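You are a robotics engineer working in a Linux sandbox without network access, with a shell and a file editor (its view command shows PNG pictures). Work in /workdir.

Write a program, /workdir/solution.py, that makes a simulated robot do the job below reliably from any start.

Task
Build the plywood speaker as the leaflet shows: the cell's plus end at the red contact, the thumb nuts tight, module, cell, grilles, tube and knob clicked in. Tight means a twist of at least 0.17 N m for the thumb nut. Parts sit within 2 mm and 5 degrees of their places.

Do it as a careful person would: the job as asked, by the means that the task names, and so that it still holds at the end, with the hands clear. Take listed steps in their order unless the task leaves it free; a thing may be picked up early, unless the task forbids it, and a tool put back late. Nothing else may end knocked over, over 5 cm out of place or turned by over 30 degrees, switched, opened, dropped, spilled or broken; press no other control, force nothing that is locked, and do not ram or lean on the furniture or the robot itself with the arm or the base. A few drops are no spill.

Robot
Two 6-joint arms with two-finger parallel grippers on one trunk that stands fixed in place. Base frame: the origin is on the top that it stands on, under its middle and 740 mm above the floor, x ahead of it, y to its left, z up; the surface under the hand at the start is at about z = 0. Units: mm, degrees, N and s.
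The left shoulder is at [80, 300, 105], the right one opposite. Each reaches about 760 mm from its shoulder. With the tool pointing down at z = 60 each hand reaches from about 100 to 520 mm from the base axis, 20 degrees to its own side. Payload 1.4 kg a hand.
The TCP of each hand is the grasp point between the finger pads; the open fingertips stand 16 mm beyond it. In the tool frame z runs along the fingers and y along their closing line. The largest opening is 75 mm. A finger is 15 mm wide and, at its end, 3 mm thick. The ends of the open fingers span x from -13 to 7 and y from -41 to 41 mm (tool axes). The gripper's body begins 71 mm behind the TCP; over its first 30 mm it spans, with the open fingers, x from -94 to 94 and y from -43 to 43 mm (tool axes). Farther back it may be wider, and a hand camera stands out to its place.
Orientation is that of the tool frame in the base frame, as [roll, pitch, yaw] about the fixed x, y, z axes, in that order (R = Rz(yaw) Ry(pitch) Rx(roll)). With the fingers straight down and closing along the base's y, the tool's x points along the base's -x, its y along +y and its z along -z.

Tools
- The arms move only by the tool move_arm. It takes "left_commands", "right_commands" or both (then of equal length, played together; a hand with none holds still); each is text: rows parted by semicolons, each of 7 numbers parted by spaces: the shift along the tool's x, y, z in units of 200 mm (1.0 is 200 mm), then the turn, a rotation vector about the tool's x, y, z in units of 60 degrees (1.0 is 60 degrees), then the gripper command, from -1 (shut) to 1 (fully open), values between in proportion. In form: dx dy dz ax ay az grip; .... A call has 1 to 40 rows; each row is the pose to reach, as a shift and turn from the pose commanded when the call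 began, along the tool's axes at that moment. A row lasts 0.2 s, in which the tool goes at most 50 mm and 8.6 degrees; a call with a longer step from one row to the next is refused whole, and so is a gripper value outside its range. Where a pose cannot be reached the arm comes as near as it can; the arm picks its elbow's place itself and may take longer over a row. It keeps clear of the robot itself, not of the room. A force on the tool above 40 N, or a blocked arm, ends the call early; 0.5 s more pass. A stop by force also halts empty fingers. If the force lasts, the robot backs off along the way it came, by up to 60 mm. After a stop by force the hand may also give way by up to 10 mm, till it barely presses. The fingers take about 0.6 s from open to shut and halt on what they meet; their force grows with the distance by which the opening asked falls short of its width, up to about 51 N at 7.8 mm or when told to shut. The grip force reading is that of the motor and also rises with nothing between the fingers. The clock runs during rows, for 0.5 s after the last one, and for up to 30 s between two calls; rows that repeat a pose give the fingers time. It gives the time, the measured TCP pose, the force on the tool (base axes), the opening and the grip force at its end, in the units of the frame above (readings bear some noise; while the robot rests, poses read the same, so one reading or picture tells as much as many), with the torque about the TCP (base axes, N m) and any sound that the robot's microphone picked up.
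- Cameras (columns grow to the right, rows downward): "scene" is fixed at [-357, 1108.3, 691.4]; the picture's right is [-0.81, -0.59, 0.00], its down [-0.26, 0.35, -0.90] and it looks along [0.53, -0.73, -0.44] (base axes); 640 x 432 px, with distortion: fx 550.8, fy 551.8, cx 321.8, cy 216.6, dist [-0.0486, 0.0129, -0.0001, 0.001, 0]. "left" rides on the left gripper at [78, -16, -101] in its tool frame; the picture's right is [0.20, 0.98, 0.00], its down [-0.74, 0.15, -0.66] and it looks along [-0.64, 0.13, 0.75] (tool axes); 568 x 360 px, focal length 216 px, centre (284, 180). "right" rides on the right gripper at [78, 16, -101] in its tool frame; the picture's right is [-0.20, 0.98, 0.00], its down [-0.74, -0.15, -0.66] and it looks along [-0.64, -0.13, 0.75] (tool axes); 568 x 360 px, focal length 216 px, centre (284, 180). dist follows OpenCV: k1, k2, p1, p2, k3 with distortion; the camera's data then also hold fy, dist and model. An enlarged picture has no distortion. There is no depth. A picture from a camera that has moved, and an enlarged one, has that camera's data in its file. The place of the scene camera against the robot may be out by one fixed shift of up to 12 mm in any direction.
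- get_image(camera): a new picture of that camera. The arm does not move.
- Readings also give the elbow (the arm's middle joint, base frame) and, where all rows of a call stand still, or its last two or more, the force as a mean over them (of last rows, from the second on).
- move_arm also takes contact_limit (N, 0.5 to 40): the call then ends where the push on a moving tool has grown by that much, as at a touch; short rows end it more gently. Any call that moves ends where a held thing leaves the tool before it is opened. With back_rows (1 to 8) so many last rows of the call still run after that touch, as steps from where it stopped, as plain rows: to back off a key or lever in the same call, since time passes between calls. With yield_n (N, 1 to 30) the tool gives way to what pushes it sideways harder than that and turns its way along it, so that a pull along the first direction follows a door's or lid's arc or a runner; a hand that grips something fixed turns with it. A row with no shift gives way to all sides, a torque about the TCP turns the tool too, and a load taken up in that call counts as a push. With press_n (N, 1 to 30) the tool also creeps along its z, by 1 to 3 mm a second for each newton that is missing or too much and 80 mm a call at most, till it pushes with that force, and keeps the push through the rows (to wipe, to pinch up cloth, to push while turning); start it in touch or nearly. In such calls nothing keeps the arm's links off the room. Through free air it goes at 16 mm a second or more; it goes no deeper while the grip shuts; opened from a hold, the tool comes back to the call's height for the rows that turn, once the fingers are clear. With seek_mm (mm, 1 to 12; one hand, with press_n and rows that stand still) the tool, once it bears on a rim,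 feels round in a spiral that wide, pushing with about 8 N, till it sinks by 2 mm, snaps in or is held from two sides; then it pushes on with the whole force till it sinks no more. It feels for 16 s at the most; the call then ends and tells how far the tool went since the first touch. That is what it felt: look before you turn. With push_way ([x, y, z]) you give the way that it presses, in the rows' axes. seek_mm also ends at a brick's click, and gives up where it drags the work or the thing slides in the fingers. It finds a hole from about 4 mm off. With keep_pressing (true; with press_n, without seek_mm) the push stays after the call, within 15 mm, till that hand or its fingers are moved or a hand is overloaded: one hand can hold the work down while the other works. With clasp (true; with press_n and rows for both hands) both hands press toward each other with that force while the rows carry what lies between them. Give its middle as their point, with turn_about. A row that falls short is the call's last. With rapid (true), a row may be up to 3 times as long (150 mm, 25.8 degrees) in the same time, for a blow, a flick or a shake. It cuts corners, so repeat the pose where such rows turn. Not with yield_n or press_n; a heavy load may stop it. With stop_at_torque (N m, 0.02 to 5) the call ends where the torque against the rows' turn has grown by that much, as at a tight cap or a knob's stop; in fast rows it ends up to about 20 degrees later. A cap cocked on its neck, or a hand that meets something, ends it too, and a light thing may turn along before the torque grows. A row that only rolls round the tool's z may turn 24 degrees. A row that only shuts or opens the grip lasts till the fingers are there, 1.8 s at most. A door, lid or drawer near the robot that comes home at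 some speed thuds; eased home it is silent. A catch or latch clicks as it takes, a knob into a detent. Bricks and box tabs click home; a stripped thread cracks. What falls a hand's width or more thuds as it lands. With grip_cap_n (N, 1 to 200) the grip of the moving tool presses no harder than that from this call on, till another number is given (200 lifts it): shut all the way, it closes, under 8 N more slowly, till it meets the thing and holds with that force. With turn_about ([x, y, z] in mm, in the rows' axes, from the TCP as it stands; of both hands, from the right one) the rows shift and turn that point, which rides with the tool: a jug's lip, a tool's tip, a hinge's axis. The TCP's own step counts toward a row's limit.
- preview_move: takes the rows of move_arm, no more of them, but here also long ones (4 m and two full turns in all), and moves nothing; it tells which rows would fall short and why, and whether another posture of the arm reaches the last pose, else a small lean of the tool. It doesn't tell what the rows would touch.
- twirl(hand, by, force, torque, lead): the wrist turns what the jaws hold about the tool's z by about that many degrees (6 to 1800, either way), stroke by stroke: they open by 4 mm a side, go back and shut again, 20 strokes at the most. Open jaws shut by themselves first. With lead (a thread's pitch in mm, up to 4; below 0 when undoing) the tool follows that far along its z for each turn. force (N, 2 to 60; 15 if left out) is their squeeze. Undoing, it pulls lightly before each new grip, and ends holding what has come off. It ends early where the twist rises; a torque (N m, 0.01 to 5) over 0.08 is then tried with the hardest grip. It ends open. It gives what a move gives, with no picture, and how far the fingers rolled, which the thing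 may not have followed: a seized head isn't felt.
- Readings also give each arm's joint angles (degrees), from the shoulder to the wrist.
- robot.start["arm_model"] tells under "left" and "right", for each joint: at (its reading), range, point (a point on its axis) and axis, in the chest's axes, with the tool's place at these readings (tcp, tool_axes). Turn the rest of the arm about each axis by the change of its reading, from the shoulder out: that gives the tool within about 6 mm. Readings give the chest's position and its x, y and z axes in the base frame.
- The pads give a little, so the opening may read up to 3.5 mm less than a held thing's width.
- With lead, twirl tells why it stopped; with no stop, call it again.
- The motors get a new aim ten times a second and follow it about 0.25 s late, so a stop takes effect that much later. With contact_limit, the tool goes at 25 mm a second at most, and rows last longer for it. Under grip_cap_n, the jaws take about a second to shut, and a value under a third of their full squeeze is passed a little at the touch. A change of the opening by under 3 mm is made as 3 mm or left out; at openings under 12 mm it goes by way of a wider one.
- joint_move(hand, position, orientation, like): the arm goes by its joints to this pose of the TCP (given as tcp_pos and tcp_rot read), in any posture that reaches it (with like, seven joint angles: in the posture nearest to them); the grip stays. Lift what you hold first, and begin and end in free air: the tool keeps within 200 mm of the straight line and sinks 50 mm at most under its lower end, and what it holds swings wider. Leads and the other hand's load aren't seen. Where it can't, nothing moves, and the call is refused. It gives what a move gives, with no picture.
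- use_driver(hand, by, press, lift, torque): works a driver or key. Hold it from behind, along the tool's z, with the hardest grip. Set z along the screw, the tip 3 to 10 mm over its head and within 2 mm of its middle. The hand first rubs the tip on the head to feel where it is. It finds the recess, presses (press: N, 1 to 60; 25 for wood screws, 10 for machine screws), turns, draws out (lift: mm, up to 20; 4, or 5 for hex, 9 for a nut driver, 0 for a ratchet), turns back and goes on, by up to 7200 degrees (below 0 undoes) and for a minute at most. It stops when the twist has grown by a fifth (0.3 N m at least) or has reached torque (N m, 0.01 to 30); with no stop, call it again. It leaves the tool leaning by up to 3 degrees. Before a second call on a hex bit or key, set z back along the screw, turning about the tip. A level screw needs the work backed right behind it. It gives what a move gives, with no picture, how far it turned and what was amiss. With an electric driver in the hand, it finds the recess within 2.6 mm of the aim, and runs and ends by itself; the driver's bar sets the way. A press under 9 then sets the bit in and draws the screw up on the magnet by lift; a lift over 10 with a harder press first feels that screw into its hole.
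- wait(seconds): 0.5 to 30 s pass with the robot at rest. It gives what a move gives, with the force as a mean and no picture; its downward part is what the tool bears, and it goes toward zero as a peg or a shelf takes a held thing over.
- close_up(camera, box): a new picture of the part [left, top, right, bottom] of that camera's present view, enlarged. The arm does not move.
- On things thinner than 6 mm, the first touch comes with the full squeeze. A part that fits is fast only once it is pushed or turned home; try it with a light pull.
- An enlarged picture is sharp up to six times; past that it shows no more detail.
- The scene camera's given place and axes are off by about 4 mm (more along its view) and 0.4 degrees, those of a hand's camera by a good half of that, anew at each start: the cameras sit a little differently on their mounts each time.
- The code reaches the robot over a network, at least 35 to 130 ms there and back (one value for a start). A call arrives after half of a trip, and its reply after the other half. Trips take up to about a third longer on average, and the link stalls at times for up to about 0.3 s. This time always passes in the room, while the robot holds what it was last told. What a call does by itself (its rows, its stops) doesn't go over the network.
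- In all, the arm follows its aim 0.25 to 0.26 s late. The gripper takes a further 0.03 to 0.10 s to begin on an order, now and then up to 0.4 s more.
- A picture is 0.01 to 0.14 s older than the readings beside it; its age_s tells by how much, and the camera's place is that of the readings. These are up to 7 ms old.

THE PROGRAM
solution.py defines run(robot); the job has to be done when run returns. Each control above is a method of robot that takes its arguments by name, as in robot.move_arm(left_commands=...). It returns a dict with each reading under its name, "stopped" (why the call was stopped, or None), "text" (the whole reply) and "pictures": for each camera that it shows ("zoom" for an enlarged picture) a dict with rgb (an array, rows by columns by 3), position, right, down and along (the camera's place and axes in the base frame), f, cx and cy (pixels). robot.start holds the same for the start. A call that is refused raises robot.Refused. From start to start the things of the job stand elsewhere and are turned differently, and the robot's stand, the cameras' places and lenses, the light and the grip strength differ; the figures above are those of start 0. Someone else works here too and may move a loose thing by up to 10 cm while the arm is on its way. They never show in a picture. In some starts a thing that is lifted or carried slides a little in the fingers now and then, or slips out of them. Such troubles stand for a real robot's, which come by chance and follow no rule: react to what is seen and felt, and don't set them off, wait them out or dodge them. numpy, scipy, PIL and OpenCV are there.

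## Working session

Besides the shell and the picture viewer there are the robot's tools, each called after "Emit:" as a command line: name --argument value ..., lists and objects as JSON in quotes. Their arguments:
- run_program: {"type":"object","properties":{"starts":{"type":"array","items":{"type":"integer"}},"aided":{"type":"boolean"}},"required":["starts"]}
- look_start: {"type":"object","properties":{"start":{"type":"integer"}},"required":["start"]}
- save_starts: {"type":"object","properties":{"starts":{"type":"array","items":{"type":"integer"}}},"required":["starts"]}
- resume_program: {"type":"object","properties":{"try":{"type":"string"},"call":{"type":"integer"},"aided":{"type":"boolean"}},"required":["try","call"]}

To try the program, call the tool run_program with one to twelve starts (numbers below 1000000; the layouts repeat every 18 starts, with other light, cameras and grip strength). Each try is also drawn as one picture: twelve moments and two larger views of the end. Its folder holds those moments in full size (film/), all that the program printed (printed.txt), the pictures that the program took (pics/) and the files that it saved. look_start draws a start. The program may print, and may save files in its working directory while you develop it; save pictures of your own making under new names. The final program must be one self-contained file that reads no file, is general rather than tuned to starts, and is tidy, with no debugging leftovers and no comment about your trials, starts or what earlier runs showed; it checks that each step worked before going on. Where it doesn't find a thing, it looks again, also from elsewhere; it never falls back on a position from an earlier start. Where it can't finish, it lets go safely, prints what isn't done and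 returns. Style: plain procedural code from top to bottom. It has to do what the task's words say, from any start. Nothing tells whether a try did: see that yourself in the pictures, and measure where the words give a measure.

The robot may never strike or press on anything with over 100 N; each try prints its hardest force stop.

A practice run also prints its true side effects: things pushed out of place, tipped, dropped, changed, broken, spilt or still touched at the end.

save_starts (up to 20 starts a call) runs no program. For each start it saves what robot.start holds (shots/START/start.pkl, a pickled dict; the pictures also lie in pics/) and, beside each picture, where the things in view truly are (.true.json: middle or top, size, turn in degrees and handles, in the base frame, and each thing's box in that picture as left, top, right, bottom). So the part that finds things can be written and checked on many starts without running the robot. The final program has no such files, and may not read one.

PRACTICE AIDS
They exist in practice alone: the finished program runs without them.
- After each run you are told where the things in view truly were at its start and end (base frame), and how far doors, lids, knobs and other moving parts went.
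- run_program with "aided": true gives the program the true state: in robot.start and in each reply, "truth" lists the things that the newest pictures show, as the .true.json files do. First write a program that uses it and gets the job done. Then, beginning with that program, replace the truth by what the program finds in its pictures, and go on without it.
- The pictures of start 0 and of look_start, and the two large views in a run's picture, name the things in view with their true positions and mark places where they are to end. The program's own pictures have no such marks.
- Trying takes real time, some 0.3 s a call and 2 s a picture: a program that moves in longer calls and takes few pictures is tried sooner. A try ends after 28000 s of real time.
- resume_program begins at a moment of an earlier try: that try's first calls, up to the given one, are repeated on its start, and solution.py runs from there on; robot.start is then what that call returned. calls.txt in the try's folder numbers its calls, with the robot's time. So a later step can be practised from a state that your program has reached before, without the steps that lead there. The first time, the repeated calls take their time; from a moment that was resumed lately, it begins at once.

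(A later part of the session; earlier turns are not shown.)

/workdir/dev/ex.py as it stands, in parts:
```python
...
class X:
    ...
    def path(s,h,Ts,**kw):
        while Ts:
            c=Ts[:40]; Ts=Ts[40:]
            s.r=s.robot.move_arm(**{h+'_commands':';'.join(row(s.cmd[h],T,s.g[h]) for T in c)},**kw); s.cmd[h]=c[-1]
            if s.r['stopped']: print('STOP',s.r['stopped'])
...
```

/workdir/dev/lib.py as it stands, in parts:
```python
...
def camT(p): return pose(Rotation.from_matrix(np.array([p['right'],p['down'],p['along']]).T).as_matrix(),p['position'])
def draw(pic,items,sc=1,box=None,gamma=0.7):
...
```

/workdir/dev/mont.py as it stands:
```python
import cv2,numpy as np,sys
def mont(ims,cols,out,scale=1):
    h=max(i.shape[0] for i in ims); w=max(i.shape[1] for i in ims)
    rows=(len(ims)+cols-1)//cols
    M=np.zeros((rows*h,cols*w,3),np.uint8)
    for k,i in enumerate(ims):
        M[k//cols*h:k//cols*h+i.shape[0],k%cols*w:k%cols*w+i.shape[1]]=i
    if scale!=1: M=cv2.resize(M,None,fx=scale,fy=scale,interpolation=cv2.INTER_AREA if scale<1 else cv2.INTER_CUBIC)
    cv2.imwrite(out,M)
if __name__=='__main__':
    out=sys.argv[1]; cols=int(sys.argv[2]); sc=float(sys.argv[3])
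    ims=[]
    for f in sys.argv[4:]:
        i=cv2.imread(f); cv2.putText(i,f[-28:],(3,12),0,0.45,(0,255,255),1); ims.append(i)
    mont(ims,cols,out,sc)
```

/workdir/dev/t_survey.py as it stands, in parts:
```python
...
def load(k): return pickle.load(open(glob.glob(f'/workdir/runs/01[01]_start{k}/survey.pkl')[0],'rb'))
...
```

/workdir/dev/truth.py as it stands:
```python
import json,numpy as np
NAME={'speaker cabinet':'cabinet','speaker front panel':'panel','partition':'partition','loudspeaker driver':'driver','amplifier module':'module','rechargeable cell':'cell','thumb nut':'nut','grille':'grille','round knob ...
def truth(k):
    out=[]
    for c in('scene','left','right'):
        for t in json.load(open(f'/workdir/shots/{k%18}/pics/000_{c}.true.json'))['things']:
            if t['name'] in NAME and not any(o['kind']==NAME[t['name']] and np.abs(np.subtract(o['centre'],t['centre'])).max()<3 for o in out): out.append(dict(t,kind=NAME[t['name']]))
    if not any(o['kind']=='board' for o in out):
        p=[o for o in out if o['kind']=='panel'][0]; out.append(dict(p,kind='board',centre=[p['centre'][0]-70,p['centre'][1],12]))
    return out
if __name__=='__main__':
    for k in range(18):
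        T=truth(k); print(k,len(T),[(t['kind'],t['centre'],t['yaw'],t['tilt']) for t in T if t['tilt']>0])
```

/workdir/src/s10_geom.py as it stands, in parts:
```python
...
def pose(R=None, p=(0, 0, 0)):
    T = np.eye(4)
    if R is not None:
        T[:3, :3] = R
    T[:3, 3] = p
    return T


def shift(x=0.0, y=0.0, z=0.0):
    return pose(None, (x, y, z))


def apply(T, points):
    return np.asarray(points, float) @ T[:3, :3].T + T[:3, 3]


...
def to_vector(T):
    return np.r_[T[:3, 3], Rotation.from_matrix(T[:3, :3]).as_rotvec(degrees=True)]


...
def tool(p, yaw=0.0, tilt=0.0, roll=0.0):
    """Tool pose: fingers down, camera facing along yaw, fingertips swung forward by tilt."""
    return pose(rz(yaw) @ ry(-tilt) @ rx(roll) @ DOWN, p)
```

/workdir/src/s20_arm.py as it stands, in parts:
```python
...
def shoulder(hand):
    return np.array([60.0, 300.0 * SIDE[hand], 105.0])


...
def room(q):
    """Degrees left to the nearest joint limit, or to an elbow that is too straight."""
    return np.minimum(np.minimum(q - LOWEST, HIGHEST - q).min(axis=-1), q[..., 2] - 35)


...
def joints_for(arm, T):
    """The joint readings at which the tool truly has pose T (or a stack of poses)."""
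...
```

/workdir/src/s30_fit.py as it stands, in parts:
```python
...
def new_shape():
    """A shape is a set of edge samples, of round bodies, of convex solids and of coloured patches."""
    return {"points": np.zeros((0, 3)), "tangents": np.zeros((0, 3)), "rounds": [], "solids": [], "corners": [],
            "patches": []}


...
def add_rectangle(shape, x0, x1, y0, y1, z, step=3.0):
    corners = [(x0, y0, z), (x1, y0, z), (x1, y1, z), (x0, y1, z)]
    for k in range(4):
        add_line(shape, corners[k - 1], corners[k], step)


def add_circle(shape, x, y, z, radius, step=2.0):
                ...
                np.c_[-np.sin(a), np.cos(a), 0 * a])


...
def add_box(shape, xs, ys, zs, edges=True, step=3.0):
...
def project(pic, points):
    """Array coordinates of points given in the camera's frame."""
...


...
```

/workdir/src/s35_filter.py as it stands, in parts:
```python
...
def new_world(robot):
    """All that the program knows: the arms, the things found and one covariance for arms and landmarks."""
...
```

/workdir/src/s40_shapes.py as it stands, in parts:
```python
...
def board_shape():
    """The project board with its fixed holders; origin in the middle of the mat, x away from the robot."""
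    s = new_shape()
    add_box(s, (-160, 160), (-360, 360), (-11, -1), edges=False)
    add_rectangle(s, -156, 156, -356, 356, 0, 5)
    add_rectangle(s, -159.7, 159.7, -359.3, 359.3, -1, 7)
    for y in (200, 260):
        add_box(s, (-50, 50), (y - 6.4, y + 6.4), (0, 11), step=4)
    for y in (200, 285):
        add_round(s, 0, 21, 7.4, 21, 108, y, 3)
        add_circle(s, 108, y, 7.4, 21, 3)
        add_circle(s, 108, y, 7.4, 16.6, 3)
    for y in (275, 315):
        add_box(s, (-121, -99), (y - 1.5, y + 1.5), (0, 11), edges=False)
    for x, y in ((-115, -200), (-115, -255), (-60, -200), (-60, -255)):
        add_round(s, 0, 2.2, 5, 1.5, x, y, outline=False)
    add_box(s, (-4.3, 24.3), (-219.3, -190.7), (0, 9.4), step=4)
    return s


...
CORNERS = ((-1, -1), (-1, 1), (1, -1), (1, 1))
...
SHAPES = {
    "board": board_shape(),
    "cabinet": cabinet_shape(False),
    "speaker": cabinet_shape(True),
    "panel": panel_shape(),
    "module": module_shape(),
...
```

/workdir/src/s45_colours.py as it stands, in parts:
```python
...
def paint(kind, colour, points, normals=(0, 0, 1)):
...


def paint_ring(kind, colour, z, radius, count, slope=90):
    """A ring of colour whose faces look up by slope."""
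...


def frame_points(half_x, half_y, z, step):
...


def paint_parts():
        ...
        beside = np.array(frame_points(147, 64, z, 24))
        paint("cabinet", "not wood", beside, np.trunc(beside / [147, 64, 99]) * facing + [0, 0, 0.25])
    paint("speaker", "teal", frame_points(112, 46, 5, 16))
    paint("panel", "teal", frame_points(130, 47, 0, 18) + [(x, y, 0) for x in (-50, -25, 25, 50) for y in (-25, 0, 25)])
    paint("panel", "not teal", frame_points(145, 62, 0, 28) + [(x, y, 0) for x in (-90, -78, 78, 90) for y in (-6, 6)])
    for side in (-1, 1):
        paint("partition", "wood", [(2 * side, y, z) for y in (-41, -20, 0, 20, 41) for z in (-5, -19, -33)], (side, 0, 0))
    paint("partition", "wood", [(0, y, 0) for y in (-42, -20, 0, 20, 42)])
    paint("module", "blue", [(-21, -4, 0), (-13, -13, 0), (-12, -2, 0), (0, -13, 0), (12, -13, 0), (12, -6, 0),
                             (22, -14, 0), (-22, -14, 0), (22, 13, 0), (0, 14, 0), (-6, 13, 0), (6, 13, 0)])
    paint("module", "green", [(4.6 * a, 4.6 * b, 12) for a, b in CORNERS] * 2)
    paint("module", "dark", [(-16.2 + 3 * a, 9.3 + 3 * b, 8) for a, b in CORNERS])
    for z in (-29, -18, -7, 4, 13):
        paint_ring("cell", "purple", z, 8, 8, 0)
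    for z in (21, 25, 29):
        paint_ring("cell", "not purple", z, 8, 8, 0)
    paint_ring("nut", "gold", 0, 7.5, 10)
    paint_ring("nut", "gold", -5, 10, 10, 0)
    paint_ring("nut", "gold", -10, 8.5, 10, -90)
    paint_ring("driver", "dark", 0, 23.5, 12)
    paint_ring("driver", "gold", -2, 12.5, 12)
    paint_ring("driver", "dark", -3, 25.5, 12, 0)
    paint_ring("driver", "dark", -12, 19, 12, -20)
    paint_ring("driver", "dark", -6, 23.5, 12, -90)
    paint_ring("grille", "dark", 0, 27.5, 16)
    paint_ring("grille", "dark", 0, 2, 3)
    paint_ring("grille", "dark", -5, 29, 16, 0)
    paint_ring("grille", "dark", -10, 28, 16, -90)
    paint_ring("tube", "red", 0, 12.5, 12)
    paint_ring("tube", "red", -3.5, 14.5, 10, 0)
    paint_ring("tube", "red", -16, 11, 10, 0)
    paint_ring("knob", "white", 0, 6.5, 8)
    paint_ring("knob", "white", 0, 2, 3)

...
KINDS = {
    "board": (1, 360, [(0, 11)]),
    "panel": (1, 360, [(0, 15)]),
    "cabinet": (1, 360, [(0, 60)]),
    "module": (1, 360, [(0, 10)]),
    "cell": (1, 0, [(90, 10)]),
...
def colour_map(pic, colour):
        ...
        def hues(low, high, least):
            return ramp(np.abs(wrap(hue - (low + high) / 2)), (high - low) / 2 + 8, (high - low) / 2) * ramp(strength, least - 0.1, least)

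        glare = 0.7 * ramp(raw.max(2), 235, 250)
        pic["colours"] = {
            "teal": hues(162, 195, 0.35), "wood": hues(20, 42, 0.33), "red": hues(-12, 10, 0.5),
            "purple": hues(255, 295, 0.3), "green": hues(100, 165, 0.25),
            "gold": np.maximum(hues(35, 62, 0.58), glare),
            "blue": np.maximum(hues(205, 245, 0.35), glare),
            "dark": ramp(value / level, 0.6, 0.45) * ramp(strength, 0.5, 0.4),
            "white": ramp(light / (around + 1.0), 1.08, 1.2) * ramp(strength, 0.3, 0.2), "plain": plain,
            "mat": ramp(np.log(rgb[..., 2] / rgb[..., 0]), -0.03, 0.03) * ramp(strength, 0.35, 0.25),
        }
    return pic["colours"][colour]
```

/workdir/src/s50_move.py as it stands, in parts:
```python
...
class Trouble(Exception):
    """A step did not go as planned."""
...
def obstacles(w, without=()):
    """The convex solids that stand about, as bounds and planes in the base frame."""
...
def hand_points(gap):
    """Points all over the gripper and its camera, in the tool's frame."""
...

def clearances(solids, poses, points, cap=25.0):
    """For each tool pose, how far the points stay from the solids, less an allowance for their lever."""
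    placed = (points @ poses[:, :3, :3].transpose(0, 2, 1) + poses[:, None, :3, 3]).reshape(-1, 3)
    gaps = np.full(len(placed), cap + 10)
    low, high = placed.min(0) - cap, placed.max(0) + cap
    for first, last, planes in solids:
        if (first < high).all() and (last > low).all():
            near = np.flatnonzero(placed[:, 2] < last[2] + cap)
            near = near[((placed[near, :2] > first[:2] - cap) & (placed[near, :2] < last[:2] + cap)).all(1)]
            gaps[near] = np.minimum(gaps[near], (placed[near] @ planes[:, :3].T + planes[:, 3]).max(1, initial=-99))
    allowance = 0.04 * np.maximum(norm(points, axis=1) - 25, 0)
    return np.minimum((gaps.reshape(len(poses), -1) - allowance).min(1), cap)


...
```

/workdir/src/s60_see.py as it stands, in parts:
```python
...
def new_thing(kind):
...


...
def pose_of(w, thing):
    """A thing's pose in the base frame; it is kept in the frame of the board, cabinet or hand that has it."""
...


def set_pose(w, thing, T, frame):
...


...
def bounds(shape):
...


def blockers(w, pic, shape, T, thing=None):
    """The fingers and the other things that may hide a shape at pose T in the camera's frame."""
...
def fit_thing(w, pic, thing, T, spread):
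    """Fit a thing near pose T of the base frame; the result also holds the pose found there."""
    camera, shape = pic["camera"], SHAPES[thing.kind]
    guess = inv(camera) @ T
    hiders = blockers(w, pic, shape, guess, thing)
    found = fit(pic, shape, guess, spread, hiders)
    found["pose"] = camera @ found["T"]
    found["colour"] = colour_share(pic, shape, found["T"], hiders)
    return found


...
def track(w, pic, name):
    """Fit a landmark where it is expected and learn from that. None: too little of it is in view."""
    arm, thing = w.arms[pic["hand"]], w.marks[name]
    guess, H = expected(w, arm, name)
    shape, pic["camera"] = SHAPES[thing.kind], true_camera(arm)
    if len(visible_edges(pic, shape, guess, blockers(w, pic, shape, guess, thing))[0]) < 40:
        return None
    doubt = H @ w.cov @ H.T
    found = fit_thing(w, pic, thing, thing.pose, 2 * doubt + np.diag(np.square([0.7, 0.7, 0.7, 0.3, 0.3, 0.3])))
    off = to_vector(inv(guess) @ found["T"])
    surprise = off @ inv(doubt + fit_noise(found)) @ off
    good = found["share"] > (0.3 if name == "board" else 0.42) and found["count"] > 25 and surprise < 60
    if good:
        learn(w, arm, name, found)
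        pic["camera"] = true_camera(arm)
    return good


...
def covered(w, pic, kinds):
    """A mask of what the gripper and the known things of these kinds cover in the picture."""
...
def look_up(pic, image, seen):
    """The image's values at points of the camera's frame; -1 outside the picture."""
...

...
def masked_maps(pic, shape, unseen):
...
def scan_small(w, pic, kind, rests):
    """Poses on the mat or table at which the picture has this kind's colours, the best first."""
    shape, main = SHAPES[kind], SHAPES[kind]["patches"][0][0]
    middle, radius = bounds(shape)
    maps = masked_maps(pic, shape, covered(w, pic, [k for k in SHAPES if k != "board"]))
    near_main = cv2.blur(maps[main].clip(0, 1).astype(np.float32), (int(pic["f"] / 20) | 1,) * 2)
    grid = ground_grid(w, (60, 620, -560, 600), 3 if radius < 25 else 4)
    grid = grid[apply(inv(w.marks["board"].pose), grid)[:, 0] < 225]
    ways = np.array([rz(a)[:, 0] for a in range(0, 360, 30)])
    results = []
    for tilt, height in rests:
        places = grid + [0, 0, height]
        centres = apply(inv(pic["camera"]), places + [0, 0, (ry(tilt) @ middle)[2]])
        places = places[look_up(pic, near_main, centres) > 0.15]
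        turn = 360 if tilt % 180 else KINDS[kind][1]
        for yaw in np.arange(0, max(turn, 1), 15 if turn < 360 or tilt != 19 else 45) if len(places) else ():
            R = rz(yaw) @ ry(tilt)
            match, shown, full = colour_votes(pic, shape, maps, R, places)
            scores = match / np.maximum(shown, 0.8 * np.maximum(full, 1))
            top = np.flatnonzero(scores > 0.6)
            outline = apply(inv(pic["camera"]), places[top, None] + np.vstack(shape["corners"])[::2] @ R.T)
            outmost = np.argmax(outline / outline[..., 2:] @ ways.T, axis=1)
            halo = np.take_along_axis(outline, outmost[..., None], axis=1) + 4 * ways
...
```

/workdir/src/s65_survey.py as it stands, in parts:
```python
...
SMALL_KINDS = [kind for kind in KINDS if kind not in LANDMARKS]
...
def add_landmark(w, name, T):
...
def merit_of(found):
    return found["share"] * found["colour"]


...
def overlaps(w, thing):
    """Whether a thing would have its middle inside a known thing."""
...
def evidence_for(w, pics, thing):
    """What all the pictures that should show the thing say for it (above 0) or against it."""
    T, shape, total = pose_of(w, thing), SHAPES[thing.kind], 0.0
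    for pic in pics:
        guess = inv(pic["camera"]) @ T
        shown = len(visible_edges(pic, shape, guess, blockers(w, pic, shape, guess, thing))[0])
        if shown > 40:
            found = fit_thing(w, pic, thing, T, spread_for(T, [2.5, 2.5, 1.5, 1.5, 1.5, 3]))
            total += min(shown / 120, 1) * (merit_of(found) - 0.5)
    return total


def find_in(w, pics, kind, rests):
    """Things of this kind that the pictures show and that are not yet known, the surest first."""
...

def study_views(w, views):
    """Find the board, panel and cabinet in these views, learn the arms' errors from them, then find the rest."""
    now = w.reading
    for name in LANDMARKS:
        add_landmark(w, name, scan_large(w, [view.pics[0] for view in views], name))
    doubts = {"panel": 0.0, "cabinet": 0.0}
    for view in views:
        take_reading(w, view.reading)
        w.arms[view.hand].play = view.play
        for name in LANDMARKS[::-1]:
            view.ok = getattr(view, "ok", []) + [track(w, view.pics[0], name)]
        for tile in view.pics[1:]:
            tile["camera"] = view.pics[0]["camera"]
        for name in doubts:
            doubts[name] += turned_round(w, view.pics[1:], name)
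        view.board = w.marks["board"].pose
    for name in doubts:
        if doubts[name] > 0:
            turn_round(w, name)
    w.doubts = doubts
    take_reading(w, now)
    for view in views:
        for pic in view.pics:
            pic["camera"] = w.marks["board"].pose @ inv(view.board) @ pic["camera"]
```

View /workdir/v/a.png

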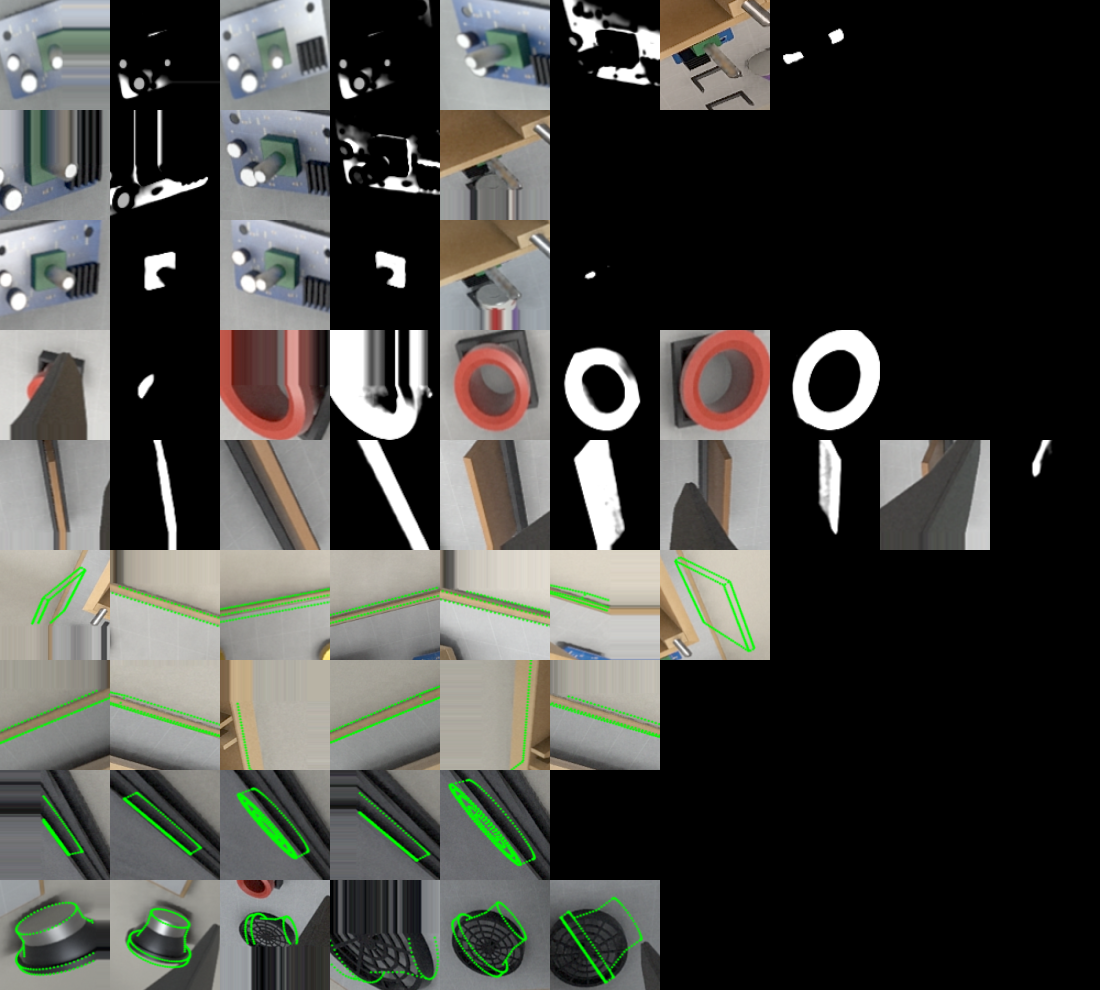

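```bash
cd /workdir && python3 - <<'E'
p='src/s45_colours.py'; s=open(p).read()
s=s.replace('''    paint("module", "green", [(4.6 * a, 4.6 * b, 12) for a, b in CORNERS] * 2)
''','')
s=s.replace('''    paint("module", "blue", [''','''    paint("module", "green", [(4.6 * a, 4.6 * b, 12) for a, b in CORNERS] * 3)
    paint("module", "blue", [''')
s=s.replace('"blue": np.maximum(hues(205, 245, 0.35), glare)','"blue": np.maximum(0.5 * (hues(205, 245, 0.35) + hues(205, 245, 0.16)), glare)')
s=s.replace('''    paint_ring("grille", "dark", 0, 27.5, 16)
''','''    paint_ring("driver", "not dark", -34, 8, 8, -90)
    paint_ring("grille", "dark", 0, 27.5, 16)
    paint_ring("grille", "not dark", -10, 38, 16)
''')
open(p,'w').write(s)

p='src/s60_see.py'; s=open(p).read()
s=s.replace('''    maps = masked_maps(pic, shape, covered(w, pic, [k for k in SHAPES if k != "board"]))
    near_main = cv2.blur(maps[main].clip(0, 1).astype(np.float32), (int(pic["f"] / 20) | 1,) * 2)
''','''    unseen = covered(w, pic, [k for k in SHAPES if k != "board"])
    if main == "wood":
        for point in apply(inv(pic["camera"]) @ w.marks["board"].pose, frame_points(158, 358, -4, 4)):
            cv2.circle(unseen, project(pic, point).clip(-999, 1999).astype(int), int(8 * pic["f"] / max(point[2], 60)), 1, -1)
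    maps = masked_maps(pic, shape, unseen)
    from_main = cv2.distanceTransform((cv2.blur(maps[main], (5, 5)) < 0.5).astype(np.uint8), cv2.DIST_L2, 3)
''')
s=s.replace('''        places = places[look_up(pic, near_main, centres) > 0.15]
''','''        gaps = look_up(pic, from_main, centres) * centres[:, 2] / pic["f"]
        places = places[(gaps >= 0) & (gaps < 12) & (centres[:, 2] > 0)]
''')
s=s.replace('''    found["pose"] = camera @ found["T"]
''','''    off = to_vector(inv(guess) @ found["T"])
    found["pose"], found["strain"] = camera @ found["T"], math.sqrt(off @ inv(spread) @ off)
''')
s=s.replace('''    hiders = blockers(w, pic, shape, guess, thing)
    found = fit(pic, shape, guess, spread, hiders)''','''    hiders = blockers(w, pic, shape, guess, thing)
    found = fit(pic, shape, guess, spread, hiders)''')
open(p,'w').write(s)

p='src/s65_survey.py'; s=open(p).read()
s=s.replace('''    return found["share"] * found["colour"]
''','''    return found["share"] * found["colour"] * min(1.0, 4.5 / max(found["strain"], 1)) ** 2
''')
s=s.replace("(merit_of(found) - 0.5)","(merit_of(found) - 0.52)")
s=s.replace('''def study_views''','''def adopt(w, sightings):
    """Take on the surest sightings, as far as things of their kinds are missing."""
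    for thing in sorted(sightings, key=lambda thing: -thing.merit):
        known = sum(other.kind == thing.kind for other in w.things)
        if thing.merit > 0.05 and known < KINDS[thing.kind][0] and not overlaps(w, thing):
            w.things.append(thing)


def study_views''')
open(p,'w').write(s)
E
cat > dev/t_small.py <<'E'
from lib import *
from truth import truth
import sys
for k in map(int,sys.argv[1:]):
    w,views=pickle.load(open(f'/tmp/w{k}.pkl','rb')); TR=truth(k); t0=time.time()
    B=[t for t in TR if t['kind']=='board'][0]; org=np.r_[B['centre'][:2],11]; s=''
    pics=[p for v in views for p in v.pics[1:]]
    ALL=[]
    for kinds in (SMALL_KINDS[:5],SMALL_KINDS[5:]):
        S=[th for kind in kinds for th in find_in(w,pics,kind,KINDS[kind][2])]; adopt(w,S); ALL+=S
    for kind in SMALL_KINDS:
        out=[]; rej=0; tr=[t for t in TR if t['kind']==kind]
        for th in [t for t in ALL if t.kind==kind]:
            c=apply(th.pose,bounds(SHAPES[kind])[0]); ok=any(th is t for t in w.things)
            d=min([norm(c+org-t['centre']) for t in tr],default=-1)
            if ok or (not rej and not overlaps(w,th) and th.merit>-.1): out.append('%s%.0f:%.1f'%('('*(not ok),d,th.merit)); rej+=not ok
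        s+=' %s%s %s%s|'%(kind[:3],'?'*(KINDS[kind][0]-len(tr)),' '.join(out),' MISS'*(KINDS[kind][0]-sum(t.kind==kind for t in w.things)))
    print(k,'%.0fs'%(time.time()-t0),s,flush=True)
    for p in pics:
        for x in('tones','distances','colours'): p.pop(x,0)
    pickle.dump((w,views),open(f'/tmp/ws{k}.pkl','wb'))
E
cd dev; export OMP_NUM_THREADS=1 OPENBLAS_NUM_THREADS=1; (python3 t_small.py 0 1 2 5 6  > /tmp/a.txt 2>&1 &  python3 t_small.py 3 7 12 13 16 17 > /tmp/b.txt 2>&1; wait); cat /tmp/a.txt /tmp/b.txt
```

```text
0 60s  mod 3:0.7| cel 3:0.6| tub? -1:1.4| nut?? 99:2.0 1:1.4 130:1.0 5:0.7| par 1:1.1 6:1.0| dri 2:0.9 2:0.2 (759:-0.0| gri 6:0.4 2:0.3 (656:0.1| kno 2:0.9|
1 60s  mod 2:0.6| cel 21:0.2 (34:-0.0| tub 2:0.3| nut 1:0.8 5:0.7 MISS MISS| par 2:1.0 1:0.6| dri 2:0.7 2:0.3 (496:0.0| gri 1:1.4 2:0.8| kno 2:0.6 (226:-0.0|
2 59s  mod 1:0.4| cel (12:-0.0 MISS| tub 6:0.5| nut 2:1.0 4:0.9 2:0.4 MISS| par 1:0.6 1:0.5| dri 4:0.7 1:0.6 (657:0.1| gri 1:1.6 2:0.6| kno 1:0.5|
5 68s  mod 2:0.7| cel 5:0.5| tub 7:1.1| nut 2:1.7 5:1.6 3:1.2 5:1.0 (590:-0.1| par 1:1.0 11:0.9| dri 2:0.7 3:0.3 (376:0.1| gri 2:0.8 3:0.5 (427:0.3| kno 1:1.0|
6 58s  mod 1:0.9| cel 6:0.6| tub 2:1.4| nut 5:0.8 5:0.7 3:0.7 3:0.7| par 6:1.0 2:0.1| dri 2:0.3 6:0.1 (393:-0.0| gri 3:1.1 143:0.8 (5:0.6| kno 1:1.0|
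3 57s  mod 6:1.3| cel 6:0.5| tub 3:0.7| nut 4:1.1 3:0.8 5:0.4 4:0.4| par 5:0.8 5:0.5| dri 3:0.5 11:0.4| gri 2:0.9 15:0.1| kno 3:1.0|
7 69s  mod? -1:0.5| cel 5:0.7| tub 2:0.6| nut 6:1.1 1:0.9 4:0.9 4:0.7| par 11:0.4 (8:0.0 MISS| dri 2:0.6 3:0.4 (256:-0.0| gri 2:0.7 11:0.4| kno 1:1.0|
12 66s  mod? -1:0.7| cel 4:0.5| tub 2:1.5| nut 4:1.5 5:1.1 1:0.9 2:0.6| par 1:0.8 MISS| dri 0:0.7 MISS| gri 2:0.9 3:0.4| kno 1:0.9|
13 61s  mod 1:0.3| cel 2:1.0| tub 4:0.9| nut 4:0.9 2:0.9 3:0.7 1:0.4| par 2:0.4 8:0.2| dri 2:0.6 3:0.5 (663:0.2| gri 2:1.7 2:1.4| kno 1:0.1|
16 63s  mod 1:1.3| cel 3:0.7| tub 1:1.0| nut 3:1.7 5:0.9 2:0.8 4:0.7 (592:0.1| par 4:0.8 6:0.4| dri 2:0.5 500:0.3 (3:0.2| gri 2:0.9 3:0.7 (543:-0.1| kno 1:1.6|
17 65s  mod 4:0.6| cel 3:0.9| tub 5:0.5| nut 3:1.4 4:1.2 1:0.6 MISS| par 11:0.7 2:0.5 (4:0.4| dri 3:1.1 1:0.6 (663:0.2| gri 2:1.6 2:0.8| kno 1:0.4|
```

```bash
cd /workdir
cat > src/s70_plan.py <<'E'
# ---------------------------------------------------------------- choosing grips

def grips(point, lead, width, opening, turns=(0,), tilts=(0,), frame=np.eye(3)):
    """Tool poses in a thing's frame that have the given point lead mm beyond the TCP."""
    return [SimpleNamespace(pose=pose(frame, point) @ tool((0, 0, 0), turn, tilt) @ shift(z=-lead), width=width,
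                            opening=opening, cost=abs(tilt) / 10) for turn in turns for tilt in tilts]


STEEP = (-50, -35, -20, 20, 35, 50)
GRIPS = {
    "cabinet": [grip for y in (-49, 49) for grip in grips((0, y, -7), 9, 6, 32, (0, 180), (0, 15))],
    "cell": grips((0, 0, 0), 11, 18, 34, (0, 180), (0, -15, 15), ry(-90)),
    "module": grips((0, 0, 8.5), 12.5, 12.8, 26, (0, 180), (0, 12)),
    "partition": grips((0, 0, -8), 10, 4, 24, (90,), (0, -15, 15)),
    "panel": grips((0, -19.6, -2.5), 13, 64.8, 75, (0, 180), (0, -12, 12)),
    "nut": grips((0, 0, -5), 10, 21.6, 38),
    "driver": grips((0, 0, -3), 13.8, 52, 70) + grips((0, 0, -3), 9, 52, 72, tilts=STEEP),
    "grille": grips((0, 0, -5), 12.5, 59, 75) + grips((0, 0, -5), 13.5, 59, 75, tilts=(-18, 18)),
    "tube": grips((0, 0, -3.5), 13.5, 30, 46),
    "knob": grips((0, 0, -7), 11, 22, 38),
}


def alike(kind):
    """The turns about its own z that leave a thing as it was."""
    period = KINDS[kind][1] or (5 if kind == "cell" else 10)
    return np.array([pose(rz(a)) for a in range(0, 360, period)])


def camera_gap(hand, q, poses):
    """How far the hand's camera stays from its own upper arm."""
    swing, lean = np.radians(-SIDE[hand] * q[:, 0]), np.radians(q[:, 1])
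    out = np.c_[np.cos(swing), np.sin(swing), 0 * swing]
    upper = out * np.sin(lean)[:, None] + np.outer(np.cos(lean), [0, 0, 1])
    to_camera = (poses @ [92, -16 * SIDE[hand], -110, 1])[:, :3] - shoulder(hand) - 20 * out
    along = np.clip((to_camera * upper).sum(1), 0, UPPER_ARM)
    return norm(to_camera - along[:, None] * upper, axis=1)


def best_pose(arm, solids, poses, gap, lift):
    """The cost and the best of these tool poses, each to be reached from lift mm above it."""
    q = joints_for(arm, poses)
    margin = np.minimum(room(q), room(joints_for(arm, shift(z=lift) @ poses)))
    lean = np.degrees(np.arccos(np.clip(-poses[:, 2, 2], -1, 1)))
    costs = lean / 8 + np.maximum(16 - margin, 0) / 3 + np.abs(q[:, 5]) / 100
    costs[(margin < 2.5) | (lean > 45) | (camera_gap(arm.hand, q, poses) < 62)] = np.inf
    usable = np.flatnonzero(costs < np.inf)
    if not len(usable):
        return np.inf, None
    points = hand_points(gap)
    costs[usable] += np.maximum(7 - clearances(solids, shift(z=6) @ poses[usable], points), 0)
    costs[usable[clearances(solids, poses[usable], points) < 0]] = np.inf
    return costs.min(), poses[costs.argmin()]


def ways_to_grip(w, thing, places, lift, leaving=False):
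    """For each hand and grip that suit the thing at one of these poses: the cost and the tool's pose."""
    solids, ways = obstacles(w, [thing]), {}
    poses = (np.array(places)[:, None] @ alike(thing.kind)).reshape(-1, 4, 4)
    for hand, arm in w.arms.items():
        for k, grip in enumerate(GRIPS[thing.kind]):
            cost, T = best_pose(arm, solids, poses @ grip.pose, grip.width + 6 if leaving else grip.opening, lift)
            if cost < np.inf:
                ways[hand, k] = (cost + grip.cost / 2, T)
    return ways


def way_to_put(w, thing, places, lift):
    """The cost, and the pose to give the thing in the hand, for putting it at one of these poses."""
    arm = w.arms[thing.frame]
    poses = (np.array(places)[:, None] @ alike(thing.kind)).reshape(-1, 4, 4) @ inv(thing.pose)
    cost, T = best_pose(arm, obstacles(w), poses, arm.gap + 7, lift)
    return cost, None if T is None else T @ thing.pose


def free_gap(solids, kind, T):
    """How far a thing at pose T stays from all that stands higher than the mat."""
    shape = SHAPES[kind]
    points = np.vstack([shape["points"][::2]] + shape["corners"])
    placed = apply(T, points)
    lowest = placed[:, 2].min()
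    points = np.vstack([placed, np.c_[placed[:, :2], np.full(len(placed), lowest + 3)]]) - T[:3, 3]
    tall = [solid for solid in solids if solid[1][2] > lowest + 3]
    return clearances(tall, shift(*T[:3, 3])[None], points, 30, 0)[0]


def resting_places(w, thing, near):
    """Free spots on the mat where the thing may be set down between two grips, the nearest first."""
    board, solids = w.marks["board"].pose, obstacles(w, [thing])
    tilt, height = KINDS[thing.kind][2][0]
    if thing.kind == "cabinet":
        spots, yaws, least = np.mgrid[-150:-89:20, -80:81:40], range(0, 360, 15), 8
    else:
        spots, yaws, least = np.mgrid[-120:121:30, -315:316:35], range(0, 360, 45) if tilt or KINDS[thing.kind][1] else (0,), 16
    spots = sorted(spots.reshape(2, -1).T, key=lambda spot: norm(apply(board, [*spot, 0])[:2] - near[:2]))
    for x, y in spots:
        for yaw in yaws:
            T = board @ pose(rz(yaw) @ ry(tilt), (x, y, height))
            if free_gap(solids, thing.kind, T) > least:
                yield T


def swayed(kind, T):
    """Poses near T from which the thing settles to T when it is let go."""
    if kind != "driver":
        return [T]
    return [T] + [T @ pose(rz(a)) @ shift(16, 0, -34) @ pose(ry(tilt)) @ shift(-16, 0, 34)
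                  for a in range(0, 360, 30) for tilt in (10, 20)]


def plan_move(w, thing, goals, lift):
    """The hand, grip and tool pose for taking a thing, and the pose of a stop on its way if it needs one."""
    here = pose_of(w, thing)
    takes = ways_to_grip(w, thing, [here], 12)
    puts = ways_to_grip(w, thing, goals, lift, True)
    plans = [(takes[key][0] + puts[key][0], key, None) for key in takes if key in puts]
    if takes and puts and min(plans, default=[np.inf], key=lambda plan: plan[0])[0] > 14:
        for stop in resting_places(w, thing, (here[:3, 3] + goals[0][:3, 3]) / 2):
            again = ways_to_grip(w, thing, [stop], 12)
            second = min([again[key][0] + puts[key][0] for key in again if key in puts], default=np.inf)
            if second < np.inf:
                downs = ways_to_grip(w, thing, swayed(thing.kind, stop), 12, True)
                plans += [(takes[key][0] + downs[key][0] + second + 10, key, stop) for key in takes if key in downs]
            if len({id(plan[2]) for plan in plans}) > 12:
                break
    if not plans:
        raise Trouble("no way to take the " + thing.kind + " to its place")
    cost, key, stop = min(plans, key=lambda plan: plan[0])
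    return SimpleNamespace(hand=key[0], grip=GRIPS[thing.kind][key[1]], tool=takes[key][1], stop=stop, cost=cost)
E
python3 - <<'E'
p='/workdir/src/s50_move.py'; s=open(p).read()
s=s.replace('def clearances(solids, poses, points, cap=25.0):','def clearances(solids, poses, points, cap=25.0, doubt=0.04):').replace('allowance = 0.04 *','allowance = doubt *')
open(p,'w').write(s)
p='/workdir/src/s40_shapes.py'; s=open(p).read()
s=s.replace('''    add_box(s, (-4.3, 24.3)''','''    add_box(s, (-126, -94), (181, 229), (0, 8), edges=False)
    add_box(s, (-4.3, 24.3)''')
open(p,'w').write(s)
E
cat > dev/t_plan.py <<'E'
from lib import *
from truth import truth
import sys
def world(k):
    st=pickle.load(open(f'/workdir/shots/{k}/start.pkl','rb')); w=new_world(SimpleNamespace(start=st)); TR=truth(k); w.surveyed=True
    for t in TR:
        kind=t['kind']; c=np.array(t['centre'],float)
        if kind=='board': add_landmark(w,kind,pose(None,[c[0],c[1],11]))
        elif kind in LANDMARKS: add_landmark(w,kind,pose(rz(t['yaw']),[c[0],c[1],26 if kind=='panel' else 71]))
    B=w.marks['board'].pose
    for kind,hs in dict(module=[(-110,205)],tube=[(10,-205)],partition=[(0,200),(0,260)],nut=[(-115,-200),(-60,-255),(-60,-200)]).items():
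        for h in hs:
            c=apply(B,[*h,0])
            if sum(t['kind']==kind for t in TR)<KINDS[kind][0] and all(norm(c[:2]-t['centre'][:2])>25 for t in TR): TR.append(dict(kind=kind,centre=[c[0],c[1],dict(module=39,tube=26,partition=34,nut=19)[kind]],yaw=-90,tilt=0))
    for t in TR:
        kind=t['kind']; c=np.array(t['centre'],float)
        if kind in LANDMARKS: continue
        R=rz(t['yaw'])@ry(90 if kind=='cell' else t['tilt']); th=new_thing(kind)
        set_pose(w,th,pose(R,c-R@bounds(SHAPES[kind])[0]+[0,0,.3]),'board'); w.things.append(th)
    return w
SEATS=[('cell',pose(ry(90),(0,22,-35)),0),('module',shift(0,-24,-20.4),24),('partition',shift(44,0,0.3),50),('partition',shift(-44,0,.3),50),('panel',shift(0,0,5),22)]
SEATS+=[('nut',shift(123*a,40*b,20),14) for a,b in CORNERS]+[('driver',shift(84*a,0,11),32) for a in(1,-1)]+[('grille',shift(84*a,0,15),10) for a in(1,-1)]+[('tube',shift(0,22,12),27),('knob',shift(0,-24,23),15)]
if __name__=='__main__':
  for k in map(int,sys.argv[1:]):
    w=world(k); t0=time.time(); cab=w.marks['cabinet']; B=w.marks['board'].pose; sol=obstacles(w,[cab]); s=f'{k} '
    G=[B@pose(rz(-90),(-100,y,60)) for y in range(-50,51,5)]; G=[T for T in G if free_gap(sol,'cabinet',T)>9]
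    G=min(G,key=lambda T:abs(T[1,3]-10)); s+='(%d,%d) '%tuple(G[:2,3])
    def pl(th,goals,lift):
        try: p=plan_move(w,th,goals,lift); return '%s%s%.0f%s '%(th.kind[:2],p.hand[0].upper(),p.cost,'*'*(p.stop is not None))
        except Trouble: return th.kind[:2]+'XXX%d,%d '%(len(ways_to_grip(w,th,[pose_of(w,th)],12)),len(ways_to_grip(w,th,goals,lift,True)))
    s+=pl(cab,[G],15); cab.pose=G
    for kind,S,lift in SEATS:
        th=[t for t in w.things if t.kind==kind and not t.done]
        if not th: continue
        th=th[0]; s+=pl(th,[G@S],lift or 48); th.done=True; set_pose(w,th,G@S,'cabinet')
        if kind=='panel': w.things.remove(th); cab.kind='speaker'
    print(s,'%.0fs'%(time.time()-t0),flush=True)
E
cd dev; export OMP_NUM_THREADS=1 OPENBLAS_NUM_THREADS=1; (python3 t_plan.py 0 1 2 3 4 5 6 7 8  > /tmp/a.txt 2>&1 &  python3 t_plan.py 9 10 11 12 13 14 15 16 17 > /tmp/b.txt 2>&1; wait); cat /tmp/a.txt /tmp/b.txt
```

```text
0 (240,83) caL1 ceL7 moL1 paL2 paL1 paL3 nuL5 nuR11* nuL2 nuR1 drL4 drL22* grR3 grR12 tuR5 knR4  21s
1 (190,8) caL0 ceL29* moL7 paL3 paL2 paR4 nuR5 nuR10* nuXXX0,2 nuR0 drL5 drL2 grR1 grR4 tuR2 knR1  8s
2 (190,8) caR0 ceL3 moL1 paL3 paL2 paL3 nuL4 nuR11* nuXXX0,2 nuR0 drL5 drL22* grR1 grR4 tuR2 knR1  32s
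3 (240,6) caR0 ceL24* moL8 paL5 paL2 paR5 nuR5 nuR11* nuR0 nuR0 drL6 drXXX0,2 grR1 grR7 tuR3 knR2  8s
4 (240,8) caR0 ceL3 moL8 paL4 paL2 paR6 nuR6 nuR11* nuR0 nuR0 drL6 drL2 grR1 grR5 tuR3 knR2  2s
5 (240,53) caL1 ceL3 moL1 paL3 paL2 paL3 nuL1 nuL4 nuR0 nuR1 drL4 drL3 grR2 grR11 tuR4 knR3  1s
6 (240,-42) caR1 ceL18* moR5 paL5 paL3 paR3 nuR3 nuR5 nuR0 nuR0 drL14* drL23* grR1 grR3 tuR2 knR1  72s
7 (240,8) caL12* ceL3 moL8 paL4 paL2 paR6 nuR6 nuR11* nuR0 nuR0 drL6 drL2 grR1 grR7 tuR3 knR2  2s
8 (190,18) caL13* ceXXX0,4 moL1 paL3 paL2 paL3 nuL5 nuR10* nuR0 nuR0 drL4 drL2 grR1 grR7 tuR2  3s
9 (240,33) caL1 ceL20* moL1 paL3 paL2 paL4 nuR11* nuR11* nuL11 nuR1 drL5 drL3 grR1 grR6 tuR3 knR2  7s
10 (190,18) caL0 moL1 paL3 paL2 paL3 nuR13 nuL11 nuXXX0,2 nuR0 drL4 drL2 grR1 grR4 tuR2 knR2  1s
11 (240,8) caR0 ceL31* moL8 paL4 paL2 paR6 nuR6 nuR11* nuR0 nuR0 drL6 drL2 grR1 grR5 tuR3 knR2  7s
12 (240,8) caR2 ceXXX0,4 moL1 paL4 paL2 paL5 nuR6 nuR11* nuR0 nuR0 drL6 drXXX0,2 grR1 grR5 tuR3 knR2  2s
13 (190,13) caR0 ceL3 moL1 paL3 paL2 paL3 nuXXX0,2 nuR11* nuR0 nuR0 drL4 drL2 grR1 grR4 tuR2 knR1  2s
14 (240,8) caL4 ceL8 moL8 paL4 paL2 paR6 nuR5 nuR11* nuR0 nuR0 drL6 drL3 grR1 grR5 tuR3 knR2  2s
15 (190,13) caR0 ceXXX0,4 moL1 paL3 paL2 paL3 nuXXX0,2 nuR10* nuR0 nuR0 drL4 drL2 grR1 grR6 tuR2 knR1  2s
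16 (240,8) caR1 ceL3 moL8 paL4 paL2 paR6 nuR5 nuR11* nuR0 nuR0 drL6 drL3 grR1 grR5 tuR3 knR2  2s
17 (190,8) caL1 ceL3 moL1 paL3 paL2 paL3 nuL4 nuR11* nuR0 nuR0 drL5 drL2 grR1 grR4 tuR2 knR1  2s
```

```bash
cd /workdir/dev && cat > /tmp/x.py <<'E'
import sys; sys.path.insert(0,'/workdir/dev')
from t_plan import *
for k,kind in((1,'nut'),(2,'nut'),(10,'nut'),(13,'nut'),(15,'nut'),(8,'cell'),(12,'cell'),(15,'cell'),(3,'driver'),(12,'driver')):
    w=world(k)
    for th in [t for t in w.things if t.kind==kind]:
        if ways_to_grip(w,th,[pose_of(w,th)],12): continue
        T=pose_of(w,th); h='left' if T[1,3]>0 else 'right'; arm=w.arms[h]; print(k,kind,T[:3,3],T[:3,2]); sol=obstacles(w,[th]); rows=[]
        for g in GRIPS[kind]:
            P=T@alike(kind)@g.pose; q=joints_for(arm,P); lean=np.degrees(np.arccos(-P[:,2,2])); cg=camera_gap(h,q,P); cl=clearances(sol,P,hand_points(g.opening))
            for i in range(len(P)): rows.append((min(room(q[i])-2.5,45-lean[i],cg[i]-62,cl[i]),room(q[i]),lean[i],cg[i],cl[i],*q[i]))
        for r in sorted(rows)[::-1][:2]: print('   ',np.round(r[1:]).astype(int))
E
python3 /tmp/x.py
```

```text
1 nut [ 146.  -265.    26.8] [0. 0. 1.]
    [ 25   0  70 -12  39 -32 149  63  91 -37]
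    [ 25   0 101 -15   5 -33 149  63  91  39]
2 nut [ 144.  -236.    26.8] [0. 0. 1.]
    [ 27   0  73  -1  52 -29 147  61  91 -38]
    [ 27   0 109  -4  21 -29 148  61  91  41]
10 nut [ 166.  -282.    26.8] [0. 0. 1.]
    [ 27   0  72   0  24 -28 147  61  91 -37]
    [ 27   0 112  -4  -6 -29 148  61  91  43]
8 cell [188.  280.   20.3] [0.99 0.16 0.  ]
    [ 24  25  96  -3  25  -5 136  64 112  37]
    [ 24  16  79  -4   5  -1 133  64  92  15]
12 cell [231.  357.   20.3] [1. 0. 0.]
    [ 31  10  83   0 -22  -3 130  57  82 -23]
    [ 30  15  89   0 -26  -1 129  58  77 -26]
15 cell [148.  311.   20.3] [0.14 0.99 0.  ]
    [ 18  25 143  -2 -30  -6 141  70  91  54]
    [ 16  25 154  -3 -15  -9 140  72 101  69]
3 driver [503.58 372.03  27.39] [0.92 0.18 0.36]
    [-22  19 126   9 -10  75  14 110  91   1]
    [-22  21 123  11 -11  75  14 110  83  -7]
12 driver [545.13 385.9   26.67] [0.3  0.88 0.37]
    [  7  31 204   0 -23  60  42  73  59  33]
    [ 19  38 211  -5 -24  55  54  63  52  28]
```

```bash
cd /workdir/dev && cat > /tmp/x.py <<'E'
import sys; sys.path.insert(0,'/workdir/dev')
from lib import *
ims=[]
for k in (1,15):
    st=pickle.load(open(f'/workdir/shots/{k}/start.pkl','rb')); p=st['pictures']['scene']; C=inv(camT(p))
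    s=new_shape(); add_rectangle(s,60-50,60+50,300-50,300+50,0,5)
    for z in(20,70,105): add_circle(s,60,300,z,40,4)
    add_circle(s,0,0,0,45,5)
    u=project(p,apply(C,[60,300,50])).astype(int)
    ims.append(draw(p,[(s,C)],3,(u[0]-75,u[1]-90,u[0]+95,u[1]+60),.5))
mont(ims,2,'/workdir/v/a.png')
E
python3 /tmp/x.py
```

```text
(no output)
```

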